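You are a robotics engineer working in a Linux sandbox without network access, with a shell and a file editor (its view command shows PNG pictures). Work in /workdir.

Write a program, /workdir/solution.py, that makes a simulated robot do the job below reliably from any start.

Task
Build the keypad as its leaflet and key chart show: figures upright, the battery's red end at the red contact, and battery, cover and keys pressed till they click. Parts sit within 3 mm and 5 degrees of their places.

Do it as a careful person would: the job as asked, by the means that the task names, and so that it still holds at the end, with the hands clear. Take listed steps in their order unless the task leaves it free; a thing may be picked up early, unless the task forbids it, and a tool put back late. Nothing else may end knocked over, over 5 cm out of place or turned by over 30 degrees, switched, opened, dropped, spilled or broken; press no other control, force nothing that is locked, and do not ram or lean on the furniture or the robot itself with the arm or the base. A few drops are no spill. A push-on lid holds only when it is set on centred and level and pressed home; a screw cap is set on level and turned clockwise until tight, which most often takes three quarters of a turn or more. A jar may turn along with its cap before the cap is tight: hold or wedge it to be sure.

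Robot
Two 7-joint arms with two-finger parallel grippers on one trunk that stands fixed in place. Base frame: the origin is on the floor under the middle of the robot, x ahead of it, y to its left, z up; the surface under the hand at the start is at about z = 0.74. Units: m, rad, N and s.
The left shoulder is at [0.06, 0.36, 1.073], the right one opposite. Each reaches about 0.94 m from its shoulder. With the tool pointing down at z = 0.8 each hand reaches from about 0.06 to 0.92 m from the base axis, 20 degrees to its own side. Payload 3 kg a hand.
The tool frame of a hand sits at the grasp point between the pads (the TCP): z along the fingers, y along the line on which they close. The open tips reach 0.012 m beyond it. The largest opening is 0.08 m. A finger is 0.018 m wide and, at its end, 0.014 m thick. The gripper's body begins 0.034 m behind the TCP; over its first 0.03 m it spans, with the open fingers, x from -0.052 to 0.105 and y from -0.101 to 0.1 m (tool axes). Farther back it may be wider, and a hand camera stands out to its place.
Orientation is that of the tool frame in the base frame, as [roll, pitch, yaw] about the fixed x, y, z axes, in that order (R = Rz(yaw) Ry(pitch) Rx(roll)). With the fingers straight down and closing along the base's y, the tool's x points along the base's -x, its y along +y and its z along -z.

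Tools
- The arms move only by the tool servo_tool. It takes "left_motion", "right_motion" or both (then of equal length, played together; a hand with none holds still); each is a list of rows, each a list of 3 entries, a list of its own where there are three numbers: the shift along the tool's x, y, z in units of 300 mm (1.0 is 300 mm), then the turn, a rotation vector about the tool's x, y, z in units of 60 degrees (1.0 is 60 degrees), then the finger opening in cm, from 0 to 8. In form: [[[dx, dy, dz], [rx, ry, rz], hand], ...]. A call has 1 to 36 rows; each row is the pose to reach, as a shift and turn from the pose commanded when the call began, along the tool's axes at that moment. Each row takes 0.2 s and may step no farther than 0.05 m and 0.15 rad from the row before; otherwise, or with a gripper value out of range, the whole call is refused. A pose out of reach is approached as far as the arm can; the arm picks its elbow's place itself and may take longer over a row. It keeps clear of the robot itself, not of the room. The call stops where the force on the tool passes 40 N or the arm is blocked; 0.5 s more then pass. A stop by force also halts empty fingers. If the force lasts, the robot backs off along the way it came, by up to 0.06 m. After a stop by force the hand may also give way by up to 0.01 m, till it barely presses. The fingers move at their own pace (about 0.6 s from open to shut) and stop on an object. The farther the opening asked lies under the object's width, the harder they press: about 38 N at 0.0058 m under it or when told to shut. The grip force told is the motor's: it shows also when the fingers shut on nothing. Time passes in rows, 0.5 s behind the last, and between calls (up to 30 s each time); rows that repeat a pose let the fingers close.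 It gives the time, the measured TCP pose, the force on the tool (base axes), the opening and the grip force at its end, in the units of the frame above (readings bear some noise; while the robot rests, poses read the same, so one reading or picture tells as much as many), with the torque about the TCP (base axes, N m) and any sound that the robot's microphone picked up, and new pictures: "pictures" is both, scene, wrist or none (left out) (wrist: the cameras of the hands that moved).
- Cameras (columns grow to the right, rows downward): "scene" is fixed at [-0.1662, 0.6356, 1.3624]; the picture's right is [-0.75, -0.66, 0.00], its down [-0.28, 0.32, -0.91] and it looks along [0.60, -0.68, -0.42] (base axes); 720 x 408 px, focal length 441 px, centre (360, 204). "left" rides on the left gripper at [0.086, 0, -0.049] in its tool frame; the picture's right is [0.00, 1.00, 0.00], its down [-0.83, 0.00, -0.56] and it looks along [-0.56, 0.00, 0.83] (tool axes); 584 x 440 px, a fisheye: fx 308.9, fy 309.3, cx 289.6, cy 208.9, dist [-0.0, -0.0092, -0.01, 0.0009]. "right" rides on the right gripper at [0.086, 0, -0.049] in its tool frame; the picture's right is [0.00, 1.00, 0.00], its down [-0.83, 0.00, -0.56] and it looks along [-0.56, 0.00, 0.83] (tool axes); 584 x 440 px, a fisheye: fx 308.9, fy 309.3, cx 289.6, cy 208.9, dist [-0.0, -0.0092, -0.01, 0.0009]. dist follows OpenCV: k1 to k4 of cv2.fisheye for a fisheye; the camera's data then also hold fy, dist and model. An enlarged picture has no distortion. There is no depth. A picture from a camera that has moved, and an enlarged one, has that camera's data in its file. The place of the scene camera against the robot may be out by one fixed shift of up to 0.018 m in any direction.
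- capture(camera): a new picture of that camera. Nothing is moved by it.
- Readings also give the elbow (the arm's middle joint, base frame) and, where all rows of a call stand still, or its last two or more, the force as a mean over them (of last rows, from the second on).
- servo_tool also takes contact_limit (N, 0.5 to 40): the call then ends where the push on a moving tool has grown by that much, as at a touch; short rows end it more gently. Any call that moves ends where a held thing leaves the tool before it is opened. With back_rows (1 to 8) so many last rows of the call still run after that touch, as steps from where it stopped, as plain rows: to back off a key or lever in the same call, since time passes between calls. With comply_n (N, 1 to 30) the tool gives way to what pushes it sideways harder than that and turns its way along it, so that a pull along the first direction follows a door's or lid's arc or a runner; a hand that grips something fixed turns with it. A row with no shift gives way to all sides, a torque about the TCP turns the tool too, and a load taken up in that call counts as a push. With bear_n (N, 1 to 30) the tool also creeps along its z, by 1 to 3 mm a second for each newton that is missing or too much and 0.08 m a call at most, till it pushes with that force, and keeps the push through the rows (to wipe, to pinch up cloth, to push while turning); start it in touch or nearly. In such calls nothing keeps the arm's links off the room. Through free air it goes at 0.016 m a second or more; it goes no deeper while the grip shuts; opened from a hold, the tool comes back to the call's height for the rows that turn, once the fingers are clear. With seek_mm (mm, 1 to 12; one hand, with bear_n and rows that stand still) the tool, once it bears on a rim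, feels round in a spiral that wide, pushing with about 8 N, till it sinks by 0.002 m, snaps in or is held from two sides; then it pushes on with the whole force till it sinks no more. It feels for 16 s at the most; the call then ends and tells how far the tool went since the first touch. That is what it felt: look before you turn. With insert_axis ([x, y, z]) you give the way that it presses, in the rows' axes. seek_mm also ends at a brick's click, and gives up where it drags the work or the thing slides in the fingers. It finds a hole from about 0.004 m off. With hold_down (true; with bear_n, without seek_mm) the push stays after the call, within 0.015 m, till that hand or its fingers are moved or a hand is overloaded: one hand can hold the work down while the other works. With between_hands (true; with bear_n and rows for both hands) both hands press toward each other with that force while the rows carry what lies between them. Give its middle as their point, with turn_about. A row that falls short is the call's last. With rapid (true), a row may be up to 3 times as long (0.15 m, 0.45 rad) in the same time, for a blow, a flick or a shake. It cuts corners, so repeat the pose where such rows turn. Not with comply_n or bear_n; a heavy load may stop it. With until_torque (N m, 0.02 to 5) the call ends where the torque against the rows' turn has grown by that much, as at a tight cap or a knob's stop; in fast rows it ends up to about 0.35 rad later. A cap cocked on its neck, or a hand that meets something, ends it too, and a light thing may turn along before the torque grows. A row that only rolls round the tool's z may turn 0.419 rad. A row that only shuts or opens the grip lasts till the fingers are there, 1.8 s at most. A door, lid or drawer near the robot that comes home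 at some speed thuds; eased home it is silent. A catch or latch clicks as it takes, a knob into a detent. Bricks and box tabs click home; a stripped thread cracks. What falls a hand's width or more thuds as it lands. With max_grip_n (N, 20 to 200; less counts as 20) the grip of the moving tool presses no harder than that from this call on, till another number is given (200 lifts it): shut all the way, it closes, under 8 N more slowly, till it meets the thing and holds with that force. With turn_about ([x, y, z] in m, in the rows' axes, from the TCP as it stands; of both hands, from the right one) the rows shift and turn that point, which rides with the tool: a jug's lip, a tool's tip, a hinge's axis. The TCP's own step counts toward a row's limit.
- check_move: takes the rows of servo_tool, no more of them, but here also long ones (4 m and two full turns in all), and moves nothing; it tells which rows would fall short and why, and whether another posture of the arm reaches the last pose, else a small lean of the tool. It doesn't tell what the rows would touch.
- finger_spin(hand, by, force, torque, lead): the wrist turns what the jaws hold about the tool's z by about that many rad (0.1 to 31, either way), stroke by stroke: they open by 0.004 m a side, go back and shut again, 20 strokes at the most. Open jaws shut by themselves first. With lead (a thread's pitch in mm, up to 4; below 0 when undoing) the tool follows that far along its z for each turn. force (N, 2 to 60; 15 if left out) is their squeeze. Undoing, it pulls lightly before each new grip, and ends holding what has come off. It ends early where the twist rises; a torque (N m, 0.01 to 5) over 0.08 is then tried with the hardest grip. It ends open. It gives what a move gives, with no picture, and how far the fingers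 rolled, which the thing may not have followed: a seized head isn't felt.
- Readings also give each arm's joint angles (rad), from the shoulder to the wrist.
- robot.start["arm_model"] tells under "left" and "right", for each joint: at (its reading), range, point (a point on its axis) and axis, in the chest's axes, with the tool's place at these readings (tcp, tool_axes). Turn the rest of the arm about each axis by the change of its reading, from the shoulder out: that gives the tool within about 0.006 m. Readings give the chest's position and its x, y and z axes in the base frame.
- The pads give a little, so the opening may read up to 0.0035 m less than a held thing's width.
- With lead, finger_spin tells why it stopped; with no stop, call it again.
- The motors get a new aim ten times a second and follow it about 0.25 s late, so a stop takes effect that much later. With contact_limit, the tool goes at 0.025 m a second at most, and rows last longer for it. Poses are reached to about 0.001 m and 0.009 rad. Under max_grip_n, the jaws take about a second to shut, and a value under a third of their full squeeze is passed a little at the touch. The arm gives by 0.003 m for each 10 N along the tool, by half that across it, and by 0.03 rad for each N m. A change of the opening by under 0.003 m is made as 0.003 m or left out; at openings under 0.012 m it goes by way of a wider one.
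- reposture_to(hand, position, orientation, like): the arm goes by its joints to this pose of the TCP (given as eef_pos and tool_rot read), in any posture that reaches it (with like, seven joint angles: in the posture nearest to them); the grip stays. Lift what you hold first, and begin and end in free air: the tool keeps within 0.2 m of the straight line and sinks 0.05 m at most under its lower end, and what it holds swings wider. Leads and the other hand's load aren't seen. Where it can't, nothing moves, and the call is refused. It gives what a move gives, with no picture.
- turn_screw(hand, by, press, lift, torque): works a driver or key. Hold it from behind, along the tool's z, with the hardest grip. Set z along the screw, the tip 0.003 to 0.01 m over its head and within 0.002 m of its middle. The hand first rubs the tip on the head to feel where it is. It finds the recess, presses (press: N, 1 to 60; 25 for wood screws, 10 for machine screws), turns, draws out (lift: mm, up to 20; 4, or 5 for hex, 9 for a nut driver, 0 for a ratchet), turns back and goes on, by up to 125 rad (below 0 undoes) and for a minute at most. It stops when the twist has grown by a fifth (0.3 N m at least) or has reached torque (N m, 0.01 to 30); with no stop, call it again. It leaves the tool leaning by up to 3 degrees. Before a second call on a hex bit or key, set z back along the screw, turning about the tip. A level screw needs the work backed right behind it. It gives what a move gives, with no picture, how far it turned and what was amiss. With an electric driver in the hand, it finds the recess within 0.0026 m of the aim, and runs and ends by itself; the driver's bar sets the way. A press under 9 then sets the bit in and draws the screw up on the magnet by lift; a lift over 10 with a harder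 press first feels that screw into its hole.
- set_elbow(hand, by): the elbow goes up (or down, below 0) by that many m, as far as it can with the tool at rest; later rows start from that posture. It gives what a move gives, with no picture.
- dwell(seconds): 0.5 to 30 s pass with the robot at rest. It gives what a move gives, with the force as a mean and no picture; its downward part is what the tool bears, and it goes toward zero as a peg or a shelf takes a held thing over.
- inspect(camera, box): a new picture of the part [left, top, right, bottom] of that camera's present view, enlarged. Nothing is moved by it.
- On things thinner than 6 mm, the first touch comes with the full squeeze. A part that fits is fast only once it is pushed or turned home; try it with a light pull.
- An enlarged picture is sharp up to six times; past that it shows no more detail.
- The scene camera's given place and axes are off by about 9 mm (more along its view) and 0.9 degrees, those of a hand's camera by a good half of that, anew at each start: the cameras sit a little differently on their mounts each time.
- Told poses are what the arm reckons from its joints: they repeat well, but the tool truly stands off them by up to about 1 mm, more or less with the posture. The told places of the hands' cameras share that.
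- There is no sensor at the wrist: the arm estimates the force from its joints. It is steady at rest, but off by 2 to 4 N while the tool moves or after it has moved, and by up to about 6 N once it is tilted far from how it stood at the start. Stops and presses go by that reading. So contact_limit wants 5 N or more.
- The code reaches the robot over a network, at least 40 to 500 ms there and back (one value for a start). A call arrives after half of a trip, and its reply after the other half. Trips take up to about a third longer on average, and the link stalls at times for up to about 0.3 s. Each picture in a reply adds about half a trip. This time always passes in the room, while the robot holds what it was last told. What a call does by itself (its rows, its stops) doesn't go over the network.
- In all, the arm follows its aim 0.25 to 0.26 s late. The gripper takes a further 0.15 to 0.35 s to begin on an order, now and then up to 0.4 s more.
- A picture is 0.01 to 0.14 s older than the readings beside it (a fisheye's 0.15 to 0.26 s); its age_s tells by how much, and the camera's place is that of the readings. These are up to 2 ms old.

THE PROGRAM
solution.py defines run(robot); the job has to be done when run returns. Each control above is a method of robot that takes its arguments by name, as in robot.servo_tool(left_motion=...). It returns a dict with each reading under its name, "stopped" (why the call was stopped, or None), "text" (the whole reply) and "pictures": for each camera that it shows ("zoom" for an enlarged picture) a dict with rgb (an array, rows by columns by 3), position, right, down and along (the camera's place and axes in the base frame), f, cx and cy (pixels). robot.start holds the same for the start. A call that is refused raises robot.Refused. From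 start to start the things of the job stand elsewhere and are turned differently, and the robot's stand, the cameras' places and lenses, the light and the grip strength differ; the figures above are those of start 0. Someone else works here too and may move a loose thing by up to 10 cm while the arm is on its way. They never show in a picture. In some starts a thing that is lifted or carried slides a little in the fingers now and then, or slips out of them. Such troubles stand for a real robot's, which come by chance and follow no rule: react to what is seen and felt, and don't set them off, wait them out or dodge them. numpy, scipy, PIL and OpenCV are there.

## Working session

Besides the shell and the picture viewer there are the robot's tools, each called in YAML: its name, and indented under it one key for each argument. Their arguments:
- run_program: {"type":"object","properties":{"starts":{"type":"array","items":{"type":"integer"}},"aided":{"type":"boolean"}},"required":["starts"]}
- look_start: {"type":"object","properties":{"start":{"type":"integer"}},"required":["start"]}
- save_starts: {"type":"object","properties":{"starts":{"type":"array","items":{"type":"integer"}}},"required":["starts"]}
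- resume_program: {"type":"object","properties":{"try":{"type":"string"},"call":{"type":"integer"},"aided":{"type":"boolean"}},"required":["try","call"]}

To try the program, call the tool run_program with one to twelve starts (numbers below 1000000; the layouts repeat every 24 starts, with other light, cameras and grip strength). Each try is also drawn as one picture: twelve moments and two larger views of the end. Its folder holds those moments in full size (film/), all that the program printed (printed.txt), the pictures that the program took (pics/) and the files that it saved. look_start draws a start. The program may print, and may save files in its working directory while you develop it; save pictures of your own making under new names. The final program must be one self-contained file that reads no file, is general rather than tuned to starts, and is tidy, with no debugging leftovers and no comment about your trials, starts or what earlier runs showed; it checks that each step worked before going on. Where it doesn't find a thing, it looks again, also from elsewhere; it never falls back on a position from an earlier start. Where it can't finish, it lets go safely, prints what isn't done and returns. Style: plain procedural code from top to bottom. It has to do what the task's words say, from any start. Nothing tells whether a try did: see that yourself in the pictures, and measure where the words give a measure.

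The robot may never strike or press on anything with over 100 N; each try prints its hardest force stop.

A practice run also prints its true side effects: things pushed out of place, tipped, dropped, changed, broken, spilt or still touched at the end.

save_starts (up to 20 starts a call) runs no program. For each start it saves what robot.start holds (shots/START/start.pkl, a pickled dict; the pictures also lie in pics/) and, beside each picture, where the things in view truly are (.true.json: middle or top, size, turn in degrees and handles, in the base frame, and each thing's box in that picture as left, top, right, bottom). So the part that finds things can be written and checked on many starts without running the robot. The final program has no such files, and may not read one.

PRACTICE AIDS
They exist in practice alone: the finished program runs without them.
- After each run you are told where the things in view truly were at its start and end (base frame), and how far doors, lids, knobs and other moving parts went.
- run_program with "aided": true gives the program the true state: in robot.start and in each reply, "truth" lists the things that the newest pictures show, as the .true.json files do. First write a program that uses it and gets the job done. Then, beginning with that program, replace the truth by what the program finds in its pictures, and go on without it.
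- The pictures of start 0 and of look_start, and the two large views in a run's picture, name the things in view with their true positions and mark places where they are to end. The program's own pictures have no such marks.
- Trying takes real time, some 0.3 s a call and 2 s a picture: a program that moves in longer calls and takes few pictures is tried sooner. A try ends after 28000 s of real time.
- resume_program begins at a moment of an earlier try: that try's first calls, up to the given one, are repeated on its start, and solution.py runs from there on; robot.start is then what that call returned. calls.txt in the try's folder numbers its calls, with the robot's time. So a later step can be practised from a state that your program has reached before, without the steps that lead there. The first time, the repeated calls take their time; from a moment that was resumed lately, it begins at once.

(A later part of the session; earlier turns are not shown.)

View /workdir/dev/m.png

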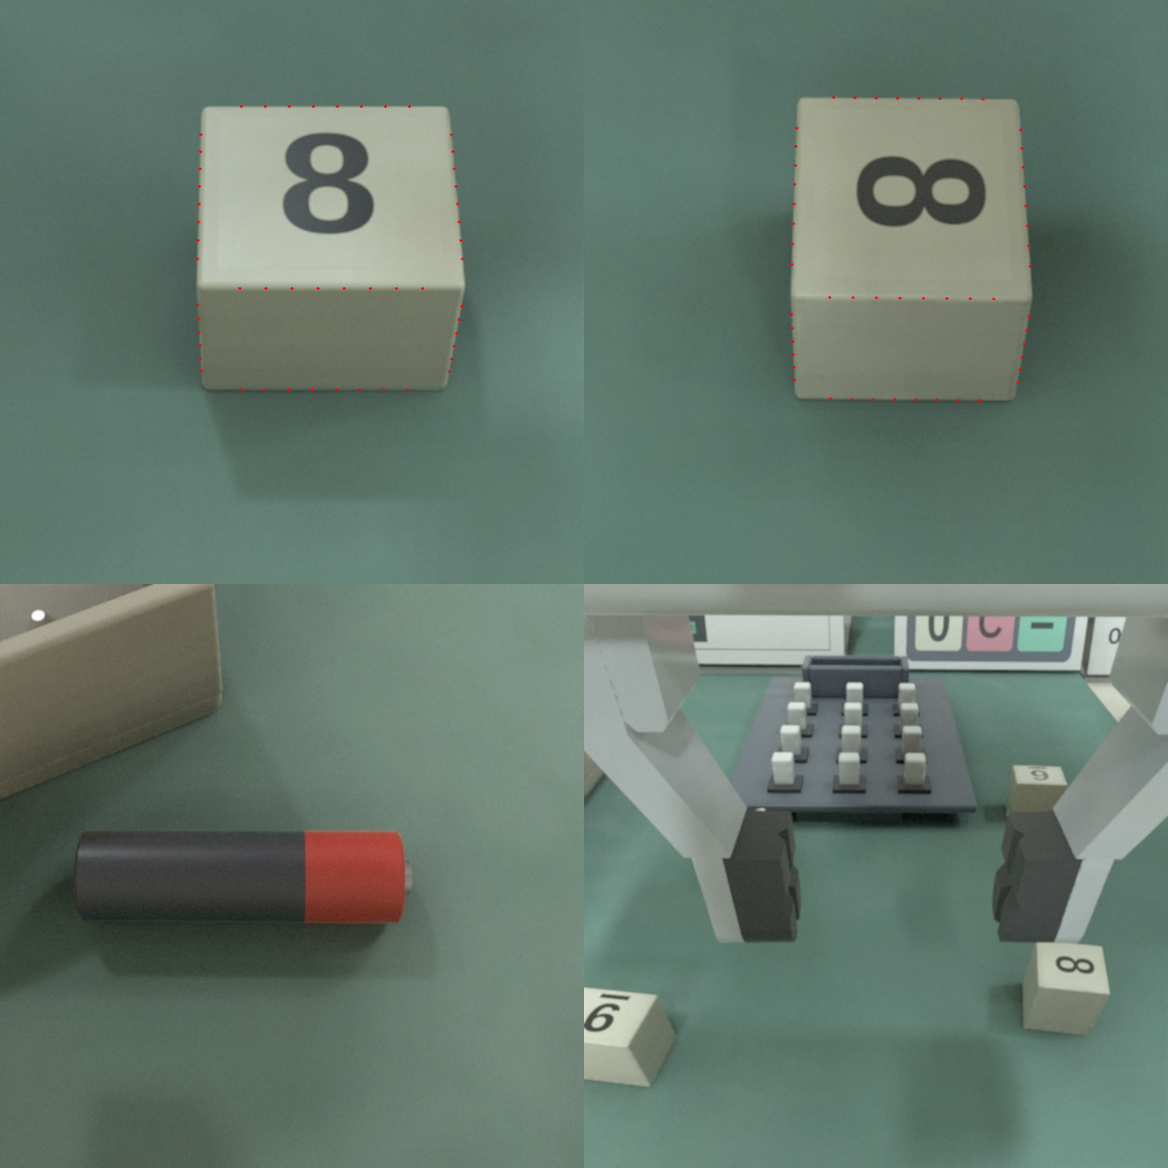

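```bash
mkdir -p /workdir/src; cd /workdir/src; cat > p1_shapes.py <<'EOF'
"""Builds the keypad in the leaflet's order: board, battery, cover, then the keys row by row.

Lengths are in mm and angles in rad. A pose is a 4 x 4 matrix, a box is (x0, x1, y0, y1, z0, z1).
A part's own frame has x toward the display, y to the left and z up, as it sits in the keypad.
Parts are found by their colours in wide pictures and measured by fitting their edges in close ones.
"""
from itertools import product

import cv2
import numpy as np
from scipy import ndimage
from scipy.spatial.transform import Rotation

inv, norm, PI = np.linalg.inv, np.linalg.norm, np.pi


# ------------------------------------------------------------------------------------- geometry

def shift(x=0, y=0, z=0):
    pose = np.eye(4)
    pose[:3, 3] = x, y, z
    return pose


def turn(x=0, y=0, z=0):
    """The pose that turns by this rotation vector."""
    pose = np.eye(4)
    pose[:3, :3] = cv2.Rodrigues(np.array([x, y, z], float))[0]
    return pose


def turn_of(pose):
    return Rotation.from_matrix(pose[:3, :3]).as_rotvec()


def carry(pose, points):
    return np.asarray(points, float) @ pose[:3, :3].T + pose[:3, 3]


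def unit(vectors):
    return vectors / (norm(vectors, axis=-1, keepdims=True) + 1e-12)


def wrap(angle):
    return (angle + PI) % (2 * PI) - PI


def nudged(pose, step):
    """The pose shifted by step[:3] and turned about its own origin by step[3:], in base axes."""
    moved = turn(*step[3:]) @ pose
    moved[:3, 3] = pose[:3, 3] + step[:3]
    return moved


def offset(pose, other):
    """The step that takes a pose to another."""
    return np.r_[other[:3, 3] - pose[:3, 3], turn_of(other @ inv(pose))]


def near(pose, other, distance, angle):
    step = offset(pose, other)
    return norm(step[:3]) < distance and norm(step[3:]) < angle


def corners(box, margin=0):
    return np.array(list(product(*np.reshape(box, (3, 2)) + (-margin, margin))), float)


def skin(boxes, spacing):
    """Points all over the faces of the boxes."""
    points = []
    for box in boxes:
        low, high = np.reshape(box, (3, 2)).T
        grid = np.array(list(product(*[np.linspace(a, b, int((b - a) / spacing) + 2) for a, b in zip(low, high)])))
        points.append(grid[((grid == low) | (grid == high)).any(axis=1)])
    return np.vstack(points)


def mirrored(boxes):
    """The boxes and their mirror images in y."""
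    return [twin for x0, x1, y0, y1, z0, z1 in boxes for twin in ((x0, x1, y0, y1, z0, z1), (x0, x1, -y1, -y0, z0, z1))]


# ---------------------------------------------------------------------------------------- shapes
# An edge point is a row: place, direction, the normals of its two faces, the radius of its
# rounding, and whether it also shows where both faces are in view (else only as an outline).

def box_edges(box, radius, spacing, foot=False, crease=False):
    core = np.reshape(box, (3, 2)) + (radius, -radius)
    axes, rows = np.eye(3), []
    for a, i, j in product(range(3), (0, 1), (0, 1)):
        b, c = (a + 1) % 3, (a + 2) % 3
        first, second = axes[b] * (2 * i - 1), axes[c] * (2 * j - 1)
        length = core[a, 1] - core[a, 0]
        count = int(length / spacing + 0.6) if foot or (first + second)[2] >= 0 else 0
        for k in range(count):
            place = axes[a] * (core[a, 0] + length * (0.1 + 0.8 * (k + 0.5) / count))
            place += axes[b] * core[b, i] + axes[c] * core[c, j]
            rows.append(np.r_[place, axes[a], first, second, radius, crease])
    return rows


def painted_line(start, end, normal, count):
    start, end = np.array(start, float), np.array(end, float)
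    return [np.r_[start + s * (end - start), unit(end - start), normal, normal, 0, 1]
            for s in np.linspace(0.1, 0.9, count)]


def painted_ring(x, y, z, radius, count):
    return [np.r_[x + radius * np.cos(a), y + radius * np.sin(a), z, -np.sin(a), np.cos(a), 0, 0, 0, 1, 0, 0, 1, 0, 1]
            for a in np.arange(count) * 2 * PI / count]


def shape(boxes, edges, inset, handles=()):
    """A part's boxes and edges. A handle is a box to grip, the axes to close along, the depths of grip and a cost."""
    boxes = np.array(boxes, float)
    bounds = np.c_[boxes[:, ::2].min(axis=0), boxes[:, 1::2].max(axis=0)].ravel()
    return dict(boxes=boxes, cores=boxes + inset * np.array([1, -1] * 3), bounds=bounds, edges=np.array(edges),
                skin=skin(boxes, 6), handles=handles)


def case_shape():
    walls = mirrored([(-86, 86, 48, 52, 0, 36)]) + [(-86, -82, -52, 52, 0, 36), (82, 86, -52, 52, 0, 36)]
    edges = box_edges((-86, 86, -52, 52, 0, 36), 1.7, 8, foot=True)
    for wall in walls:
        inward = -unit(corners(wall).mean(axis=0) * (1, 1, 0))
        edges += [row for row in box_edges(wall, 1.7, 9) if (row[6:9] + row[9:12]) @ (inward + (0, 0, 1)) > 1.9]
    for side, z in ((-1, 15), (1, 27.2)):
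        edges += painted_line((-86, -45, z), (-86, 45, z), (-1, 0, 0), 8)
        edges += painted_line((-86, 44.9 * side, 15), (-86, 44.9 * side, 27.2), (-1, 0, 0), 4)
        edges += painted_ring(-62, 34 * side, 10.7, 6, 6) + painted_ring(64, 37 * side, 10.7, 6, 6)
    return shape([(-86, 86, -52, 52, 0, 11)] + walls, edges, 0.9)


def board_shape():
    plate, display, chip = (-75, 75, -44, 44, 0, 1.6), (46.7, 66.9, -26.9, 26.9, 0, 23), (-35, -25, -12, 12, 0, 4.5)
    contacts = mirrored([(3.1, 18.9, 25.6, 30, 0, 15.6)])
    clips = mirrored([(0.8, 3.6, 16.2, 22, 0, 13.1), (18.5, 21.3, 16.2, 22, 0, 13.1)])
    edges = box_edges(plate, 0.3, 8, foot=True) + box_edges(display, 0.4, 6, crease=True) + box_edges(chip, 0.3, 7)
    for box in contacts + clips:
        edges += box_edges(box, 0.45, 4.5)
    for k in range(9):
        edges += painted_ring(-46.8, 26.5 - 6.02 * k, 1.6, 1.76, 4)
    for x, y in ((-63.2, 34), (-63.2, -34), (62.8, -37)):
        edges += painted_ring(x, y, 1.6, 2.9, 6)
    handles = [(display, 'y', (13, 9), 0), (display, 'x', (13, 9), 0.3), ((3.1, 18.9, -30, 30, 0, 15.6), 'y', (6, 4.5), 0.8)]
    return shape([plate, display, chip] + contacts + clips, edges, 0.3, handles)


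def battery_shape():
    """The red end points along -y."""
    edges = box_edges((-7, 7, -28.5, 30, -7, 7), 7, 3, foot=True)
    for angle in np.arange(16) * PI / 8:
        out, along = np.array([np.cos(angle), 0, np.sin(angle)]), np.array([-np.sin(angle), 0, np.cos(angle)])
        edges.append(np.r_[7 * out + (0, -9, 0), along, out, out, 0, 1])
        edges.append(np.r_[6.2 * out + (0, -22.9, 0), along, out, 0, -1, 0, 0.8, 0])
        edges.append(np.r_[6.2 * out + (0, 24.2, 0), along, out, 0, 1, 0, 0.8, 0])
    body = (-7, 7, -25, 25, -7, 7)
    handles = [((-7, 7, y - 1, y + 1, -7, 7), 'x', (11.5, 10), abs(y) / 10) for y in (0, 5, -5, 14, -14)]
    return shape([body], edges, 2.3, handles + [(body, 'y', (11.5, 10), 0.5)])


def cover_shape():
    plate, window = (-85.6, 85.6, -51.8, 51.8, 6.1, 9), (46.1, 70.1, -28.9, 28.9, 8, 21.6)
    stems = [(x - 4.14, x + 4.14, y - 4.14, y + 4.14, 8, 20) for x, y in product(ROWS, COLUMNS)]
    edges = box_edges(plate, 1.3, 9, foot=True) + box_edges(window, 0.9, 9)
    for stem in stems:
        edges += box_edges(stem, 1.3, 3)
    handles = [((x - 4, x + 4, -31.1, 31.1, 8, 20), 'y', (8,), abs(x) / 80) for x in ROWS]
    handles += [((x - 35.1, x + 4.1, -4, 4, 8, 20), 'x', (8,), 0.3) for x in ROWS[:2]]
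    handles += [(window, 'xy', (10.5,), 0.8)]
    return shape([plate, window] + stems, edges, 0.65, handles)


def key_shape():
    box = (-9, 9, -10, 10, -7.37, 7.37)
    return shape([box], box_edges(box, 0.3, 2.2, foot=True, crease=True), 0.3, [(box, 'xyz', (12, 9, 6, 5, 4.2), 0)])


ROWS, COLUMNS = (24, -7, -38, -69), (27, 0, -27)
KEYS = tuple('7894561230C=')
PARTS = ('board', 'battery', 'cover') + KEYS
SHAPES = dict(case=case_shape(), board=board_shape(), battery=battery_shape(), cover=cover_shape(), key=key_shape())

# What each part sits on, and its pose there when it is home.
SEATS = dict(board=('case', shift(1.2, 0, 11)), battery=('board', shift(11, 0, 10)), cover=('case', shift(0, 0, 30)))
SEATS.update({key: ('cover', shift(x, y, 18.4)) for key, (x, y) in zip(KEYS, product(ROWS, COLUMNS))})

# The hand in the tool frame. A finger's y counts from its pad's face.
DOWN = np.diag([-1.0, 1, -1, 1])
TIP = 12.4
FINGER = [(-9, 9, 0, 14.4, -4.4, TIP), (-10.5, 10.5, 2, 19, -9, -4.4), (-10.5, 10.5, 5, 23, -15, -9),
          (-10.5, 10.5, 8, 26, -34, -15)]
PALM = [(-21, 21, -103, 103, -64, -32), (-33, 33, -103, 103, -110, -64), (-54, -21, -17, 17, -85, -41),
        (21, 73, -15, 15, -85, -57), (73, 112, -15, 15, -85, -45)]
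WRIST = [(-55, 55, -55, 55, -260, -110)]
FINGER_SKIN, PALM_SKIN = skin(FINGER, 3.5), np.vstack([skin(PALM, 8), skin(WRIST, 25)])


def kind(name):
    return name if name in SHAPES else 'key'


def hand_boxes(opening):
    return np.array(mirrored(np.add(FINGER, np.array([0, 0, 1, 1, 0, 0]) * opening / 2)) + PALM + WRIST)


def hand_skin(opening):
    finger = FINGER_SKIN + (0, opening / 2, 0)
    return np.vstack([finger, finger * (1, -1, 1), PALM_SKIN])


def finger_shape(opening):
    """The lines on the fingers that their own camera sees."""
    edges = []
    for side in (1, -1):
        for y0, z0, y1, z1, count in ((9.35, -3.5, 9.35, 10, 8), (14.3, -3.5, 14.3, 9, 6), (2, 11.05, 12, 11.05, 10)):
            start, end = (9, side * (opening / 2 + y0), z0), (9, side * (opening / 2 + y1), z1)
            edges += painted_line(start, end, (1, 0, 0), count)
    return shape([(-1, 1, -1, 1, -40, -38)], edges, 0)
EOF
cat > p2_arm.py <<'EOF'


# ------------------------------------------------------------------------------ what is known now

HANDS = ('left', 'right')
SIDE = dict(left=1, right=-1)
OTHER = dict(left='right', right='left')
MAP = (300, -750, 1000, 1500)   # the plan of the bench: its corner (x, y) and its size

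link = {}       # the robot, its newest readings and the count of clicks heard
jaws = {}       # the opening that each hand was told
mount = {}      # each hand camera's pose in its tool frame
tint = {}       # the mat's colour as each hand camera shows it
bench = {}      # the mat's height, outline and what stands around it
where = {}      # the pose of every part that lies somewhere
held = {}       # for a hand that carries a part: its name and the tool's pose in its frame
built = []      # the parts that are home


class Trouble(Exception):
    """A step did not go as planned."""


def call(control, **arguments):
    try:
        reply = getattr(link['robot'], control)(**arguments)
    except link['robot'].Refused as refusal:
        raise Trouble(f'{control} was refused: {refusal}') from refusal
    heard = [line for line in reply['text'].splitlines() if line.startswith('heard')]
    link['clicks'] += any('snap' in line or 'click' in line for line in heard)
    if 'left_eef_pos' in reply:
        link['readings'] = reply
    return reply


def tool(hand):
    pose = shift(*1000 * np.array(link['readings'][hand + '_eef_pos']))
    pose[:3, :3] = Rotation.from_euler('xyz', link['readings'][hand + '_tool_rot']).as_matrix()
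    return pose


def opening(hand):
    return 1000 * link['readings'][hand + '_opening']


def lying():
    """The poses of all parts, those in a hand included."""
    return {**where, **{name: tool(hand) @ inv(grip) for hand, (name, grip) in held.items()}}


def seat(name):
    base, pose = SEATS[name]
    return where[base] @ pose


def note_pose(name, pose):
    """Keeps a part's new pose; what is built moves as one."""
    step = pose @ inv(where[name]) if name in built else None
    where.update({name: pose} if step is None else {member: step @ where[member] for member in built})


# ----------------------------------------------------------------------------------- moving a hand

def posture(hand, pose):
    """The tool's yaw within the wrist's range, how far that is from mid-range, its lean, and the arm's stretch."""
    arm = pose[:3, 3] - link['chest'] - (60, 360 * SIDE[hand], 0)
    upright = pose @ DOWN
    middle = np.arctan2(arm[1], arm[0]) - SIDE[hand] * PI / 4
    twist = wrap(np.arctan2(upright[1, 0] - upright[0, 1], upright[0, 0] + upright[1, 1]) - middle)
    wrist = arm - 207 * pose[:3, 2]
    along = wrist @ pose[:3, 2]
    stretch = np.hypot(along, norm(wrist - along * pose[:3, 2]) - 88)
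    return middle + twist, twist, turn(z=-middle - twist) @ upright, stretch


def strain(hand, pose):
    """The cost of holding a pose; infinite where the arm cannot."""
    _, twist, _, stretch = posture(hand, pose)
    if stretch > 716 or abs(twist) > 2.8:
        return np.inf
    return max(0, stretch - 695) / 40 + max(0, abs(twist) - 2.2)


def sweep(hand, poses, step):
    """Poses along straight lines through the given ones, the wrist turning within its range."""
    path = []
    for start, end in zip(poses, poses[1:]):
        ends = []
        for pose in (start, end):
            yaw, _, lean, _ = posture(hand, pose)
            ends.append(np.r_[pose[:3, 3], turn_of(lean), yaw])
        change = ends[1] - ends[0]
        count = int(max(norm(change[:3]) / step, (norm(change[3:6]) + abs(change[6])) / 0.13)) + 1
        for k in range(1, count + 1):
            now = ends[0] + change * k / count
            path.append(shift(*now[:3]) @ turn(z=now[6]) @ turn(*now[3:6]) @ DOWN)
    return path


def move(hand, *poses, step=42, rest=0, **options):
    """Moves through the poses. Tells whether the hand got there."""
    path = sweep(hand, [tool(hand), *poses], step)
    path += path[-1:] * rest
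    for first in range(0, len(path), 22):
        steps = [inv(tool(hand)) @ pose for pose in path[first:first + 22]]
        rows = [[(s[:3, 3] / 300).tolist(), (turn_of(s) * 3 / PI).tolist(), float(jaws[hand]) / 10] for s in steps]
        stopped = call('servo_tool', **{hand + '_motion': rows}, **options)['stopped']
        if stopped or not near(tool(hand), path[first + len(rows) - 1], 6, 0.03):
            return False
    return True


def settle(hand, pose):
    """Makes up for what a move has left over."""
    for _ in range(3):
        if not near(tool(hand), pose, 0.4, 0.008):
            move(hand, pose, step=8, rest=1)


def set_jaws(hand, width):
    jaws[hand] = width
    call('servo_tool', **{hand + '_motion': [[[0, 0, 0], [0, 0, 0], float(width) / 10]]})


def rise(hand, height):
    return move(hand, shift(z=height) @ tool(hand), step=15)


def cells(points):
    """The rows and columns of points in the plan of the bench."""
    index = np.clip(np.rint(points[..., :2] - MAP[:2]).astype(int), 0, np.array(MAP[2:]) - 1)
    return index[..., 0], index[..., 1]


def stamp(plan, points, value):
    cv2.fillConvexPoly(plan, cv2.convexHull(np.stack(cells(points)[::-1], axis=1).astype(np.int32)), float(value))


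def relief(hand, margin, low=np.inf):
    """The height of all that this hand must keep clear of, widened by the margin. Off the mat it may reach down to low."""
    heights = np.where(bench['mat'], bench['level'], min(bench['level'], low)).astype(np.float32)
    solids = [(pose, SHAPES[kind(name)]['boxes']) for name, pose in where.items()]
    solids.append((tool(OTHER[hand]), hand_boxes(opening(OTHER[hand]))))
    outlines = [carry(pose, corners(box)) for pose, boxes in solids for box in boxes] + bench['rests']
    for points in sorted(outlines, key=lambda points: points[:, 2].max()):
        stamp(heights, points, points[:, 2].max())
    size = 2 * int(margin) + 1
    return cv2.dilate(np.maximum(heights, bench['clutter']), cv2.getStructuringElement(cv2.MORPH_ELLIPSE, (size, size)))


def headroom(pose, points, heights):
    """How far the points could sink from this pose before they touch."""
    points = carry(pose, points)
    return (points[:, 2] - heights[cells(points)]).min()


def bulk(hand):
    """Points all over the hand and its load, in the tool frame."""
    if hand not in held:
        return np.vstack([hand_skin(opening(hand)), hand_skin(jaws[hand])])
    name, grip = held[hand]
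    return np.vstack([hand_skin(opening(hand)), carry(inv(grip), SHAPES[kind(name)]['skin'])])


def at_height(pose, z):
    return shift(z=max(0, z - pose[2, 3])) @ pose


def travel(hand, goal):
    """Goes to a pose by the lowest clear way: straight, or up, across and down, if need be by way of the bench's front."""
    start, points, heights = tool(hand), bulk(hand), relief(hand, 9)
    best, best_room = None, 0
    for detour, lift in product((False, True), (0, 20, 40, 60, 90, 130, 180, 250)):
        level = min(start[2, 3], goal[2, 3]) + lift
        way = [at_height(start, level), at_height(goal, level)]
        if detour:
            for k, end in enumerate(way[:]):
                way.insert(1 + k, nudged(end, np.r_[600 - end[0, 3], 150 * SIDE[hand] - end[1, 3], 0, 0, 0, 0]))
        path = sweep(hand, way, 12)
        if max(posture(hand, pose)[3] for pose in path) > 718:
            continue
        room = min(headroom(pose, points, heights) for pose in way[:1] + path)
        if room > best_room:
            best, best_room = way, room
        if room > 9:
            break
    if best is None:
        raise Trouble(f'no clear way for the {hand} hand')
    if not move(hand, *best, goal, step=28 if hand in held else 42, rest=2):
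        raise Trouble(f'the {hand} hand did not get where it was sent')


def park(hand):
    home = shift(430, 440 * SIDE[hand], 1060) @ DOWN
    if not near(tool(hand), home, 30, 4):
        travel(hand, home)
EOF
cat > p3_eye.py <<'EOF'


# ---------------------------------------------------------------------------------------- seeing

# How far a fit may stray from its guess: in x, y and z, and in turn about them.
RESTING = np.array([20, 20, 0.7, 0.015, 0.015, 0.5])
LOOSE = np.array([20, 20, 8, 0.3, 0.3, 0.5])
SURE = 0.5      # the share of a shape's edges that must show for a fit to count

# Colours relative to the mat's: log green, log red over green, log blue over green.
COLOURS = dict(mat=(-0.1, 0, 0), board=(-0.15, -0.57, -0.35), slate=(-0.5, 0.23, 0.22), cream=(0.45, 0.31, 0),
               pink=(0.17, 0.73, 0.2), mint=(0.6, -0.15, -0.05), red=(-0.6, 1.4, 0.1), white=(0.7, 0.25, 0.17),
               tan=(0.1, 0.8, -0.55), blue=(-0.1, -0.35, 0.7))


def camera(view):
    return view['tool'] @ mount[view['hand']]


def pixels(view, points):
    """Where points given in the camera's frame lie in the picture."""
    return view['f'] * points[..., :2] / np.maximum(points[..., 2:], 1) + view['centre']


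def sample(image, places):
    places = places.astype(np.float32)
    return cv2.remap(image, places[..., 0], places[..., 1], cv2.INTER_LINEAR, borderMode=cv2.BORDER_REPLICATE)


def zoom(hand, points):
    """An enlarged picture of these points from the hand's camera."""
    lens = link['lens'][hand]
    seen = carry(inv(tool(hand) @ mount[hand]), points)
    places = lens['f'] * np.arctan2(norm(seen[:, :2], axis=1), seen[:, 2])[:, None] * unit(seen[:, :2])
    size = np.array(lens['rgb'].shape[1::-1]) - 1
    places = np.clip(places + (lens['cx'], lens['cy']), 0, size)
    half = np.clip(np.ptp(places, axis=0).max(), 90, size.min() - 10) / 2
    middle = np.clip((places.min(axis=0) + places.max(axis=0)) / 2, half, size - half)
    picture = call('inspect', camera=hand, box=[int(v) for v in (*middle - half, *middle + half)])['pictures']['zoom']
    return dict(hand=hand, tool=tool(hand), opening=opening(hand), rgb=picture['rgb'], f=picture['f'], blurred={},
                centre=np.array([picture['cx'], picture['cy']]) - 0.5,
                hands=[(tool(h), hand_boxes(opening(h))[:-4 if h == hand else None]) for h in HANDS])


def blurred(view, level):
    if level not in view['blurred']:
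        view['blurred'][level] = cv2.GaussianBlur(np.sqrt(view['rgb'] / np.float32(255)), (0, 0), 0.8 * 2 ** level)
    return view['blurred'][level]


def solids(things):
    """Pairs of a pose and its boxes, as arrays with a row for each box."""
    return (np.concatenate([np.tile(inv(pose), (len(boxes), 1, 1)) for pose, boxes in things]),
            np.concatenate([boxes for _, boxes in things]))


def blocked(points, eye, screens):
    """For each box and point, whether the box hides the point from the eye."""
    frames, boxes = screens
    start = points @ frames[:, :3, :3].transpose(0, 2, 1) + frames[:, None, :3, 3]
    way = (frames[:, :3, :3] @ eye + frames[:, :3, 3])[:, None] - start + 1e-9
    first, second = (boxes[:, None, ::2] - start) / way, (boxes[:, None, 1::2] - start) / way
    enter, leave = np.minimum(first, second).max(axis=2), np.maximum(first, second).min(axis=2)
    return (leave > np.maximum(enter, 0)) & (enter < 1)


def screens_for(view, points, names):
    """The boxes of the hands and of the other parts that stand between the camera and these points."""
    others = [(pose, SHAPES[kind(name)]['cores']) for name, pose in lying().items() if name not in names]
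    frames, boxes = solids(view['hands'] + others)
    matter = blocked(points, camera(view)[:3, 3], (frames, boxes)).any(axis=1)
    return frames[matter], boxes[matter]


def trace(view, form, pose, reach, screens=None):
    """Seeks the shape's visible edges in the picture, up to reach from where this pose puts them.

    Gives the edge points, for each the normal of the plane through the camera in which it was found, and its weight.
    """
    lens = camera(view)
    edges, eye = form['edges'], carry(inv(pose), lens[:3, 3])
    toward = unit(eye - edges[:, :3])
    a, b = (toward * edges[:, 6:9]).sum(axis=1), (toward * edges[:, 9:12]).sum(axis=1)
    shows = (a * b < 0) | (np.minimum(a, b) > 0.15) & (edges[:, 13] > 0)
    edges, a, b = edges[shows], a[shows, None], b[shows, None]
    outward = np.where(a * b < 0, abs(b) * edges[:, 6:9] + abs(a) * edges[:, 9:12], edges[:, 6:9] + edges[:, 9:12])
    points = edges[:, :3] + edges[:, 12:13] * unit(outward)
    relative = inv(lens) @ pose
    seen = carry(relative, points)
    places = pixels(view, seen)
    shows = (seen[:, 2] > 20) & (places.min(axis=1) > 4) & (places < np.array(view['rgb'].shape[1::-1]) - 5).all(axis=1)
    shows &= ~blocked(points, eye, (np.eye(4)[None], form['cores'])).any(axis=0)
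    if screens is not None:
        shows &= ~blocked(carry(pose, points), lens[:3, 3], screens).any(axis=0)
    if not shows.any():
        return np.zeros((0, 3)), np.zeros((0, 3)), np.zeros(0)
    points, seen, places = points[shows], seen[shows], places[shows]
    along = unit(pixels(view, seen + 0.1 * edges[shows, 3:6] @ relative[:3, :3].T) - places)
    across = along[:, ::-1] * (1, -1)
    pitch = max(0.4, reach * view['f'] / np.median(seen[:, 2]) / 8)
    steps = np.arange(-10, 11)
    line = places[:, None] + pitch * steps[:, None] * across[:, None]
    image = blurred(view, int(np.clip(np.log2(pitch) + 0.5, 0, 3)))
    profile = sum(sample(image, line + k * max(1.5, pitch) * along[:, None]) for k in (-1, 0, 1)) / 3
    slope = norm(profile[:, 2:] - profile[:, :-2], axis=2) / min(1, pitch)
    peaks = slope[:, 1:-1] * (slope[:, 1:-1] >= np.maximum(slope[:, :-2], slope[:, 2:]))
    best = (peaks * np.exp(-(steps[2:-2] / 8) ** 2)).argmax(axis=1)
    before, top, after = (slope[np.arange(len(best)), best + k] for k in range(3))
    fine = np.clip(0.5 * (before - after) / np.minimum(before - 2 * top + after, -1e-9), -0.5, 0.5)
    found = places + (pitch * (steps[best + 2] + fine))[:, None] * across
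    planes = unit(np.c_[across, -((found - view['centre']) * across).sum(axis=1) / view['f']])
    return points, planes, np.clip(peaks[np.arange(len(best)), best] / 0.045 - 0.15, 0, 1)


def pulls(view, pose, traced):
    """How far each traced point is off, and how that changes with a step of the part and of the camera."""
    points, planes, weights = traced
    lens = camera(view)
    seen, normals = carry(inv(lens) @ pose, points), planes @ lens[:3, :3].T
    by_part = np.c_[normals, np.cross(points @ pose[:3, :3].T, normals)]
    return (seen * planes).sum(axis=1), weights, by_part, -np.c_[planes, np.cross(seen, planes)]


def correction(errors, weights, slopes, scale, stiffness, strayed):
    """One robust least-squares step, held back toward the first guess."""
    weighted = slopes.T * weights / (1 + (errors / scale) ** 2) / (2 * scale) ** 2
    return -np.linalg.solve(weighted @ slopes + stiffness, weighted @ errors + stiffness @ strayed)


def fit(views, form, guess, pose, reaches, stiffness, screens):
    """Draws the pose onto the edges in the views. Gives it with the share of its edges that were found there."""
    grain = max(0.22, 0.6 * min(norm(camera(view)[:3, 3] - guess[:3, 3]) / view['f'] for view in views))
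    for reach in reaches:
        traced = [trace(view, form, pose, reach * grain, screen) for view, screen in zip(views, screens)]
        for share in (0.5, 0.25, 0.2):
            rows = [pulls(view, pose, edges) for view, edges in zip(views, traced)]
            errors, weights, slopes, _ = (np.concatenate(column) for column in zip(*rows))
            step = correction(errors, weights, slopes, share * reach * grain, stiffness, offset(guess, pose))
            pose, errors = nudged(pose, step), errors + slopes @ step
    return pose, (weights * np.exp(-(errors / (grain * max(1, reach / 4))) ** 2)).sum() / max(len(errors), 20)


def best_fit(views, form, guesses, slack, names, axes=np.eye(4), reach=20):
    """The best pose of a shape from several guesses. The slack is given along the axes; names are the parts it stands for."""
    frame = np.kron(np.eye(2), axes[:3, :3])
    stiffness = frame @ np.diag(slack ** -2.0) @ frame.T
    around = carry(guesses[0], np.vstack([form['skin'][::3], 1.5 * form['skin'][::3]]))
    screens = [screens_for(view, around, names) for view in views]
    rough = [(*fit(views, form, guess, guess, (reach, reach * 0.6, 7), stiffness, screens), guess) for guess in guesses]
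    rough.sort(key=lambda result: -result[1])
    fine = [fit(views, form, guess, pose, (7, 5, 3, 3), stiffness, screens) for pose, _, guess in rough[:4]]
    return max(fine, key=lambda result: result[1])


def scattered(pose, spread, yaws=(0,)):
    """Guesses around a pose, the pose itself first."""
    return [nudged(pose, np.array([x, y, 0, 0, 0, yaw]))
            for yaw, x, y in product(yaws, (0, -spread, spread), (0, -spread, spread))]


def viewpoint(hands, target, distance, yaw=None, lean=0, subject=None):
    """A hand and a pose from which its camera looks at the target, as nearly at this yaw and lean as may be.

    The subject is a pair: points that should not be hidden, and the names of the parts that they belong to.
    """
    options = []
    for hand in hands:
        wanted = posture(hand, tool(hand))[0] if yaw is None else yaw
        change = 0.4 * (len(hands) > 1) * (tool(hand)[0, 3] < tool(OTHER[hand])[0, 3])
        for swing, tip in product(np.arange(-12, 12) * PI / 12, (0, 0.2, -0.2, 0.4, -0.4)):
            facing = turn(z=wanted + swing) @ turn(y=-lean - tip) @ DOWN
            pose = shift(*target - carry(facing @ mount[hand], distance * unit(np.array([0, -0.15, 1])))) @ facing
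            cost = abs(swing) * (0.3 if yaw is None else 1) + 1.5 * abs(tip) + strain(hand, pose) + change
            if cost < np.inf:
                options.append((cost, hand, pose))
    if subject is not None:
        points, names = subject
        things = [(pose, SHAPES[kind(name)]['cores']) for name, pose in lying().items() if name not in names]
        screens = solids(things + [(tool(h), hand_boxes(opening(h))) for h in HANDS if h not in hands or h in held]
                         + [(np.eye(4), np.zeros((1, 6)))])
        options = [(cost + 4 * blocked(points, (pose @ mount[hand])[:3, 3], screens).any(axis=0).mean(), hand, pose)
                   for cost, hand, pose in options]
    heights = {hand: relief(hand, 20) for hand in hands}
    for _, hand, pose in sorted(options, key=lambda option: option[0]):
        if headroom(pose, hand_skin(80), heights[hand]) > 20:
            return hand, pose
    raise Trouble('no place to look from')


def look_from(hands, target, distance, yaw=None, lean=0, subject=None):
    """Takes one of the hands to a viewpoint, with the other out of the way. Tells which."""
    hand, _ = viewpoint(hands, target, distance, yaw, lean, subject)
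    if OTHER[hand] not in held:
        park(OTHER[hand])
    travel(hand, viewpoint([hand], target, distance, yaw, lean, subject)[1])
    return hand


def calibrate(hand, name):
    """Finds how the hand's camera really sits, from views all round a part and from the fingers in them."""
    form, first, views, traced = SHAPES[name], mount[hand], [], []
    fingers = corners((-9, 9, -45, 45, -5, 12))
    for yaw, lean, width in ((0, 0.2, 80), (0.8, -0.3, 30), (0, -0.35, 55), (-0.9, 0.15, 80), (-2, -0.1, 20)):
        jaws[hand] = width
        look_from([hand], where[name][:3, 3], 215, SIDE[hand] * yaw, lean)
        view = zoom(hand, np.vstack([carry(where[name], corners(form['bounds'])), carry(tool(hand), fingers)]))
        pose, score = best_fit([view], form, scattered(where[name], 7), LOOSE * (1, 1, 1, 0.1, 0.1, 1), list(where), reach=16)
        if score < SURE:
            return False
        views.append(view)
        traced.append(trace(view, form, pose, 1, screens_for(view, carry(pose, form['skin']), list(where))))
        for scale in (8, 4, 2, 1, 0.5, 0.3):
            adjust_mount(hand, name, first, views, traced, [], scale)
    for reach in (2.5, 1.5, 1, 0.8):
        tips = [trace(view, finger_shape(view['opening']), view['tool'], reach) for view in views]
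        for _ in range(3):
            misfit = adjust_mount(hand, name, first, views, traced, tips, reach / 3)
    return misfit < 0.4


def adjust_mount(hand, name, first, views, traced, tips, scale):
    """One joint step for the camera's mount and the part's pose. Gives the misfit of the worst view."""
    rows = [pulls(view, where[name], edges) for view, edges in zip(views, traced)]
    for view, edges in zip(views, tips):
        errors, weights, by_part, by_camera = pulls(view, view['tool'], edges)
        rows.append((errors, 4 * weights, 0 * by_part, by_camera))
    errors, weights, by_part, by_camera = (np.concatenate(column) for column in zip(*rows))
    strayed = np.r_[np.zeros(6), offset(np.eye(4), inv(first) @ mount[hand])]
    stiffness = np.diag(np.array([50, 50, 50, 1, 1, 1, 5, 5, 5, 0.01, 0.01, 0.01]) ** -2.0)
    step = correction(errors, weights, np.c_[by_part, by_camera], scale, stiffness, strayed)
    where[name] = nudged(where[name], step[:6])
    mount[hand] = mount[hand] @ nudged(np.eye(4), step[6:])
    return max(np.median(abs(row[0])) for row in rows[:len(views)])
EOF
cat > /workdir/dev/hook0.py <<'EOF'


# ======== dev hook
import pickle, time
VIEWS = []
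_zoom = zoom
def zoom(hand, points):
    v = _zoom(hand, points)
    VIEWS.append(v); v['n'] = len(VIEWS) - 1
    return v
def dump(name='views.pkl', **more):
    pickle.dump(dict(views=[{k: (x if k != 'blurred' else {}) for k, x in v.items() if k != 'classes'} for v in VIEWS], mount=mount, where=where, **more), open(name, 'wb'))
def begin(robot):
    start = robot.start
    link.update(robot=robot, readings=start, clicks=0, chest=1000 * np.array(start['chest position']), lens={h: start['pictures'][h] for h in HANDS})
    for hand in HANDS:
        picture = start['pictures'][hand]
        pose = shift(*1000 * np.array(picture['position']))
        pose[:3, :3] = Rotation.from_matrix(np.c_[picture['right'], picture['down'], picture['along']]).as_matrix()
        mount[hand], jaws[hand] = inv(tool(hand)) @ pose, 80
    bench.update(level=749, mat=np.ones(MAP[2:], bool), clutter=np.zeros(MAP[2:], np.float32), rests=[])
def run(robot):
    t0 = time.time()
    begin(robot)
    first = dict(mount)
    for hand in HANDS:
        target = np.array([760, 200 * SIDE[hand], 749])
        for yaw in (1.4, 0, -1.5, -3):
            look_from([hand], target, 420, yaw * SIDE[hand])
            zoom(hand, carry(shift(*target), corners((-400, 400, -400, 400, 0, 0))))
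            print(hand, tool(hand)[:3, 3].round(), posture(hand, tool(hand))[1], time.time() - t0)
    T = {t['name']: t for t in robot.start['truth']}
    for hand, name, tn in (('left', 'board', 'circuit board'), ('right', 'cover', 'keypad cover')):
        t = T[tn]
        where[name] = shift(1000 * t['centre'][0], 1000 * t['centre'][1], 1000 * t['foot_top_z'][0]) @ turn(z=np.radians(t['yaw'] + 90))
        before = where[name]
        ok = calibrate(hand, name)
        print(hand, ok, offset(np.eye(4), inv(first[hand]) @ mount[hand]).round(4), offset(before, where[name]).round(4), time.time() - t0)
    dump(first=first, truth=T)
EOF
cd /workdir; cat src/p1_shapes.py src/p2_arm.py src/p3_eye.py dev/hook0.py > solution.py; time python3 -c "
import solution as s
for k,v in s.SHAPES.items(): print(k,len(v['edges']),len(v['skin']))
print(len(s.hand_skin(20)))"
```

```text
case 260 2802
board 330 1206
battery 108 128
cover 382 1714
key 96 82
3528
real	0m0.382s
user	0m0.459s
sys	0m0.049s
```

run_program:
  starts: [0,1,20]
  aided: true

```text
start 0: the program ran to its end; ended at 99 s after 42 calls; force stops 0; side effects: none; picture: runs/015_start0/film.png
truly, at the start (base frame, m): circuit board middle [0.816, 0.225, 0.77], turned -90.0 degrees; battery cell middle [0.665, 0.139, 0.756], turned 154.0 degrees; keypad cover middle [0.815, -0.115, 0.76], turned -90.0 degrees; seven key cap middle [0.849, 0.35, 0.756], turned 116.0 degrees; eight key cap middle [0.62, -0.178, 0.756], turned 171.0 degrees; nine key cap middle [0.6, -0.06, 0.756], turned 82.0 degrees; four key cap middle [0.597, 0.061, 0.756], turned 129.0 degrees; five key cap middle [0.688, 0.22, 0.756], turned 128.0 degrees; six key cap middle [0.743, -0.193, 0.756], turned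 86.0 degrees; one key cap middle [0.861, 0.062, 0.756], turned -58.0 degrees; two key cap middle [0.757, 0.137, 0.756], turned -140.0 degrees; three key cap middle [0.699, -0.079, 0.756], turned 115.0 degrees; zero key cap middle [0.588, -0.231, 0.756], turned 11.0 degrees; clear key cap middle [0.837, 0.31, 0.756], turned 145.0 degrees; total key cap middle [0.596, 0.205, 0.756], turned -62.0 degrees; peg middle [0.62, -0.32, 0.746], turned 5.0 degrees
truly, at the end (base frame, m): circuit board middle [0.816, 0.225, 0.77], turned -90.0 degrees; battery cell middle [0.665, 0.139, 0.756], turned 154.0 degrees; keypad cover middle [0.815, -0.115, 0.76], turned -90.0 degrees; seven key cap middle [0.849, 0.35, 0.756], turned 116.0 degrees; eight key cap middle [0.62, -0.178, 0.756], turned 171.0 degrees; nine key cap middle [0.6, -0.06, 0.756], turned 82.0 degrees; four key cap middle [0.597, 0.061, 0.756], turned 129.0 degrees; five key cap middle [0.688, 0.22, 0.756], turned 128.0 degrees; six key cap middle [0.743, -0.193, 0.756], turned 86.0 degrees; one key cap middle [0.861, 0.062, 0.756], turned -58.0 degrees; two key cap middle [0.757, 0.137, 0.756], turned -140.0 degrees; three key cap middle [0.699, -0.079, 0.756], turned 115.0 degrees; zero key cap middle [0.588, -0.231, 0.756], turned 11.0 degrees; clear key cap middle [0.837, 0.31, 0.756], turned 145.0 degrees; total key cap middle [0.596, 0.205, 0.756], turned -62.0 degrees; green kit board middle [0.84, 0.055, 0.828], turned -90.0 degrees
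left [ 743.  104. 1077.] 2.5434686598824072 5.606460809707642
left [ 663.  200. 1078.] 1.0438968734991168 9.17568039894104
left [ 754.  297. 1077.] -0.621921819827234 13.413450479507446
left [ 789.  204. 1091.] -2.0035384442230955 17.88865613937378
right [ 745. -105. 1077.] -2.543406417942445 27.328538179397583
right [ 664. -199. 1077.] -1.045356334430115 31.471027374267578
right [ 752. -297. 1077.] 0.6208113326920408 36.23214840888977
right [ 789. -205. 1090.] 2.0088676462322823 41.77323770523071
left True [-4.7745e+00  2.5732e+00  1.7407e+00  4.4000e-03 -1.0000e-03 -1.1000e-03] [-1.0550e-01  3.0000e-02 -2.0412e+00 -1.7000e-03  5.0000e-04  7.0000e-04] 68.49263334274292
right True [ 5.0881e+00 -6.5184e+00  1.7958e+00 -1.4900e-02 -4.0000e-04 -5.0000e-04] [-2.850e-02 -2.220e-02 -3.844e-01  2.100e-03 -2.900e-03 -3.000e-04] 92.47154235839844

start 1: the program ran to its end; ended at 119 s after 46 calls; force stops 0; side effects: none; picture: runs/015_start1/film.png
truly, at the start (base frame, m): circuit board middle [0.866, 0.325, 0.77], turned -90.0 degrees; battery cell middle [0.767, 0.449, 0.756], turned -76.0 degrees; keypad cover middle [0.868, -0.058, 0.76], turned -179.0 degrees; seven key cap middle [0.723, 0.271, 0.756], turned -19.0 degrees; eight key cap middle [0.622, 0.151, 0.756], turned 57.0 degrees; nine key cap middle [0.665, 0.221, 0.756], turned 6.0 degrees; four key cap middle [0.631, -0.107, 0.756], turned -102.0 degrees; five key cap middle [0.673, 0.263, 0.756], turned 75.0 degrees; six key cap middle [0.787, 0.066, 0.756], turned -58.0 degrees; one key cap middle [0.663, 0.156, 0.756], turned -104.0 degrees; two key cap middle [0.623, 0.284, 0.756], turned -117.0 degrees; three key cap middle [0.921, 0.207, 0.756], turned -83.0 degrees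; zero key cap middle [0.681, 0.069, 0.756], turned 177.0 degrees; clear key cap middle [0.616, 0.373, 0.756], turned 74.0 degrees; total key cap middle [0.635, 0.497, 0.75], turned -47.0 degrees; peg middle [0.67, -0.22, 0.746], turned 5.0 degrees
truly, at the end (base frame, m): circuit board middle [0.866, 0.325, 0.77], turned -90.0 degrees; battery cell middle [0.767, 0.449, 0.756], turned -76.0 degrees; keypad cover middle [0.868, -0.058, 0.76], turned -179.0 degrees; seven key cap middle [0.723, 0.271, 0.756], turned -19.0 degrees; eight key cap middle [0.622, 0.151, 0.756], turned 57.0 degrees; nine key cap middle [0.665, 0.221, 0.756], turned 6.0 degrees; four key cap middle [0.631, -0.107, 0.756], turned -102.0 degrees; five key cap middle [0.673, 0.263, 0.756], turned 75.0 degrees; six key cap middle [0.787, 0.066, 0.756], turned -58.0 degrees; one key cap middle [0.663, 0.156, 0.756], turned -104.0 degrees; two key cap middle [0.623, 0.284, 0.756], turned -117.0 degrees; three key cap middle [0.921, 0.207, 0.756], turned -83.0 degrees; zero key cap middle [0.681, 0.069, 0.756], turned 177.0 degrees; clear key cap middle [0.616, 0.373, 0.756], turned 74.0 degrees; total key cap middle [0.635, 0.497, 0.75], turned -47.0 degrees; keypad case middle [0.79, 0.155, 0.767], turned -90.0 degrees
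left [ 742.  106. 1078.] 2.5395451946931598 6.052053928375244
left [ 664.  201. 1079.] 1.0471375581915563 9.486653327941895
left [ 754.  295. 1077.] -0.6190490454469288 14.37672209739685
left [ 789.  203. 1091.] -2.0030578932760292 19.438926696777344
right [ 743. -106. 1077.] -2.5385489992687695 29.075446605682373
right [ 665. -200. 1078.] -1.0479563505040628 33.17292881011963
right [ 754. -296. 1078.] 0.6227401270706991 38.024874210357666
right [ 788. -204. 1090.] 2.0044775471943606 42.471797466278076
left True [ 9.6980e-01  1.1303e+00 -1.0915e+00 -4.0000e-04  2.0000e-04  6.8000e-03] [ 3.9240e-01 -1.6586e+00 -1.0858e+00 -2.4000e-03  4.0000e-04 -1.0000e-03] 70.17887043952942
right False [2.2499e+00 4.5117e+00 1.8207e+00 7.0000e-04 3.0000e-04 9.1000e-03] [-1.6430e-01 -5.2230e-01 -1.9093e+00  1.5000e-03 -9.0000e-04  4.5000e-03] 110.49635767936707

start 20: the program ran to its end; ended at 125 s after 46 calls; force stops 0; side effects: none; picture: runs/015_start20/film.png
truly, at the start (base frame, m): circuit board middle [0.816, 0.025, 0.77], turned -90.0 degrees; battery cell middle [0.865, -0.086, 0.756], turned -115.0 degrees; keypad cover middle [0.793, -0.361, 0.76], turned 0.0 degrees; seven key cap middle [0.752, -0.062, 0.756], turned 110.0 degrees; eight key cap middle [0.635, -0.039, 0.756], turned 68.0 degrees; nine key cap middle [0.693, -0.037, 0.756], turned -175.0 degrees; four key cap middle [0.682, -0.249, 0.756], turned -94.0 degrees; five key cap middle [0.86, 0.098, 0.756], turned 165.0 degrees; six key cap middle [0.845, -0.239, 0.756], turned -22.0 degrees; one key cap middle [0.59, 0.199, 0.749], turned -163.0 degrees; two key cap middle [0.644, -0.227, 0.756], turned 2.0 degrees; three key cap middle [0.623, -0.38, 0.756], turned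 74.0 degrees; zero key cap middle [0.66, -0.33, 0.756], turned -87.0 degrees; clear key cap middle [0.596, 0.069, 0.756], turned 63.0 degrees; total key cap middle [0.811, 0.16, 0.756], turned -141.0 degrees; peg middle [0.62, 0.22, 0.746], turned -6.0 degrees
truly, at the end (base frame, m): circuit board middle [0.816, 0.025, 0.77], turned -90.0 degrees; battery cell middle [0.865, -0.086, 0.756], turned -115.0 degrees; keypad cover middle [0.793, -0.361, 0.76], turned 0.0 degrees; seven key cap middle [0.752, -0.062, 0.756], turned 110.0 degrees; eight key cap middle [0.635, -0.039, 0.756], turned 68.0 degrees; nine key cap middle [0.693, -0.037, 0.756], turned -175.0 degrees; four key cap middle [0.682, -0.249, 0.756], turned -94.0 degrees; five key cap middle [0.86, 0.098, 0.756], turned 165.0 degrees; six key cap middle [0.845, -0.239, 0.756], turned -22.0 degrees; one key cap middle [0.59, 0.199, 0.749], turned -163.0 degrees; two key cap middle [0.644, -0.227, 0.756], turned 2.0 degrees; three key cap middle [0.623, -0.38, 0.756], turned 74.0 degrees; zero key cap middle [0.66, -0.33, 0.756], turned -87.0 degrees; clear key cap middle [0.596, 0.069, 0.756], turned 63.0 degrees; total key cap middle [0.811, 0.16, 0.756], turned -141.0 degrees; green kit board middle [0.84, -0.145, 0.828], turned -90.0 degrees
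left [ 744.  104. 1078.] 2.54456008036229 6.4940338134765625
left [ 663.  200. 1078.] 1.0461388591101057 10.909497499465942
left [ 754.  296. 1078.] -0.626782702449391 15.472530364990234
left [ 789.  205. 1090.] -1.9999590548833794 20.800239324569702
right [ 744. -105. 1077.] -2.5430866074528136 31.386264085769653
right [ 664. -199. 1078.] -1.0403032136584436 36.16301655769348
right [ 752. -296. 1076.] 0.6188517769832433 40.46644449234009
right [ 788. -205. 1090.] 2.006596183903456 45.53684425354004
left True [-6.2460e-01  3.4040e-01 -5.6982e+00  1.5000e-03  2.3000e-03  2.6000e-03] [ 2.5980e-01 -1.9050e-01 -1.2438e+00 -1.7000e-03  1.0000e-03 -2.0000e-04] 84.71961307525635
right True [ 4.6873e+00 -4.2270e-01 -1.7302e+00 -5.1000e-03  9.1000e-03 -4.0000e-04] [-1.3500e-01  2.1740e-01 -1.2062e+00  3.0000e-03  4.0000e-04  3.6000e-03] 111.69795250892639
```

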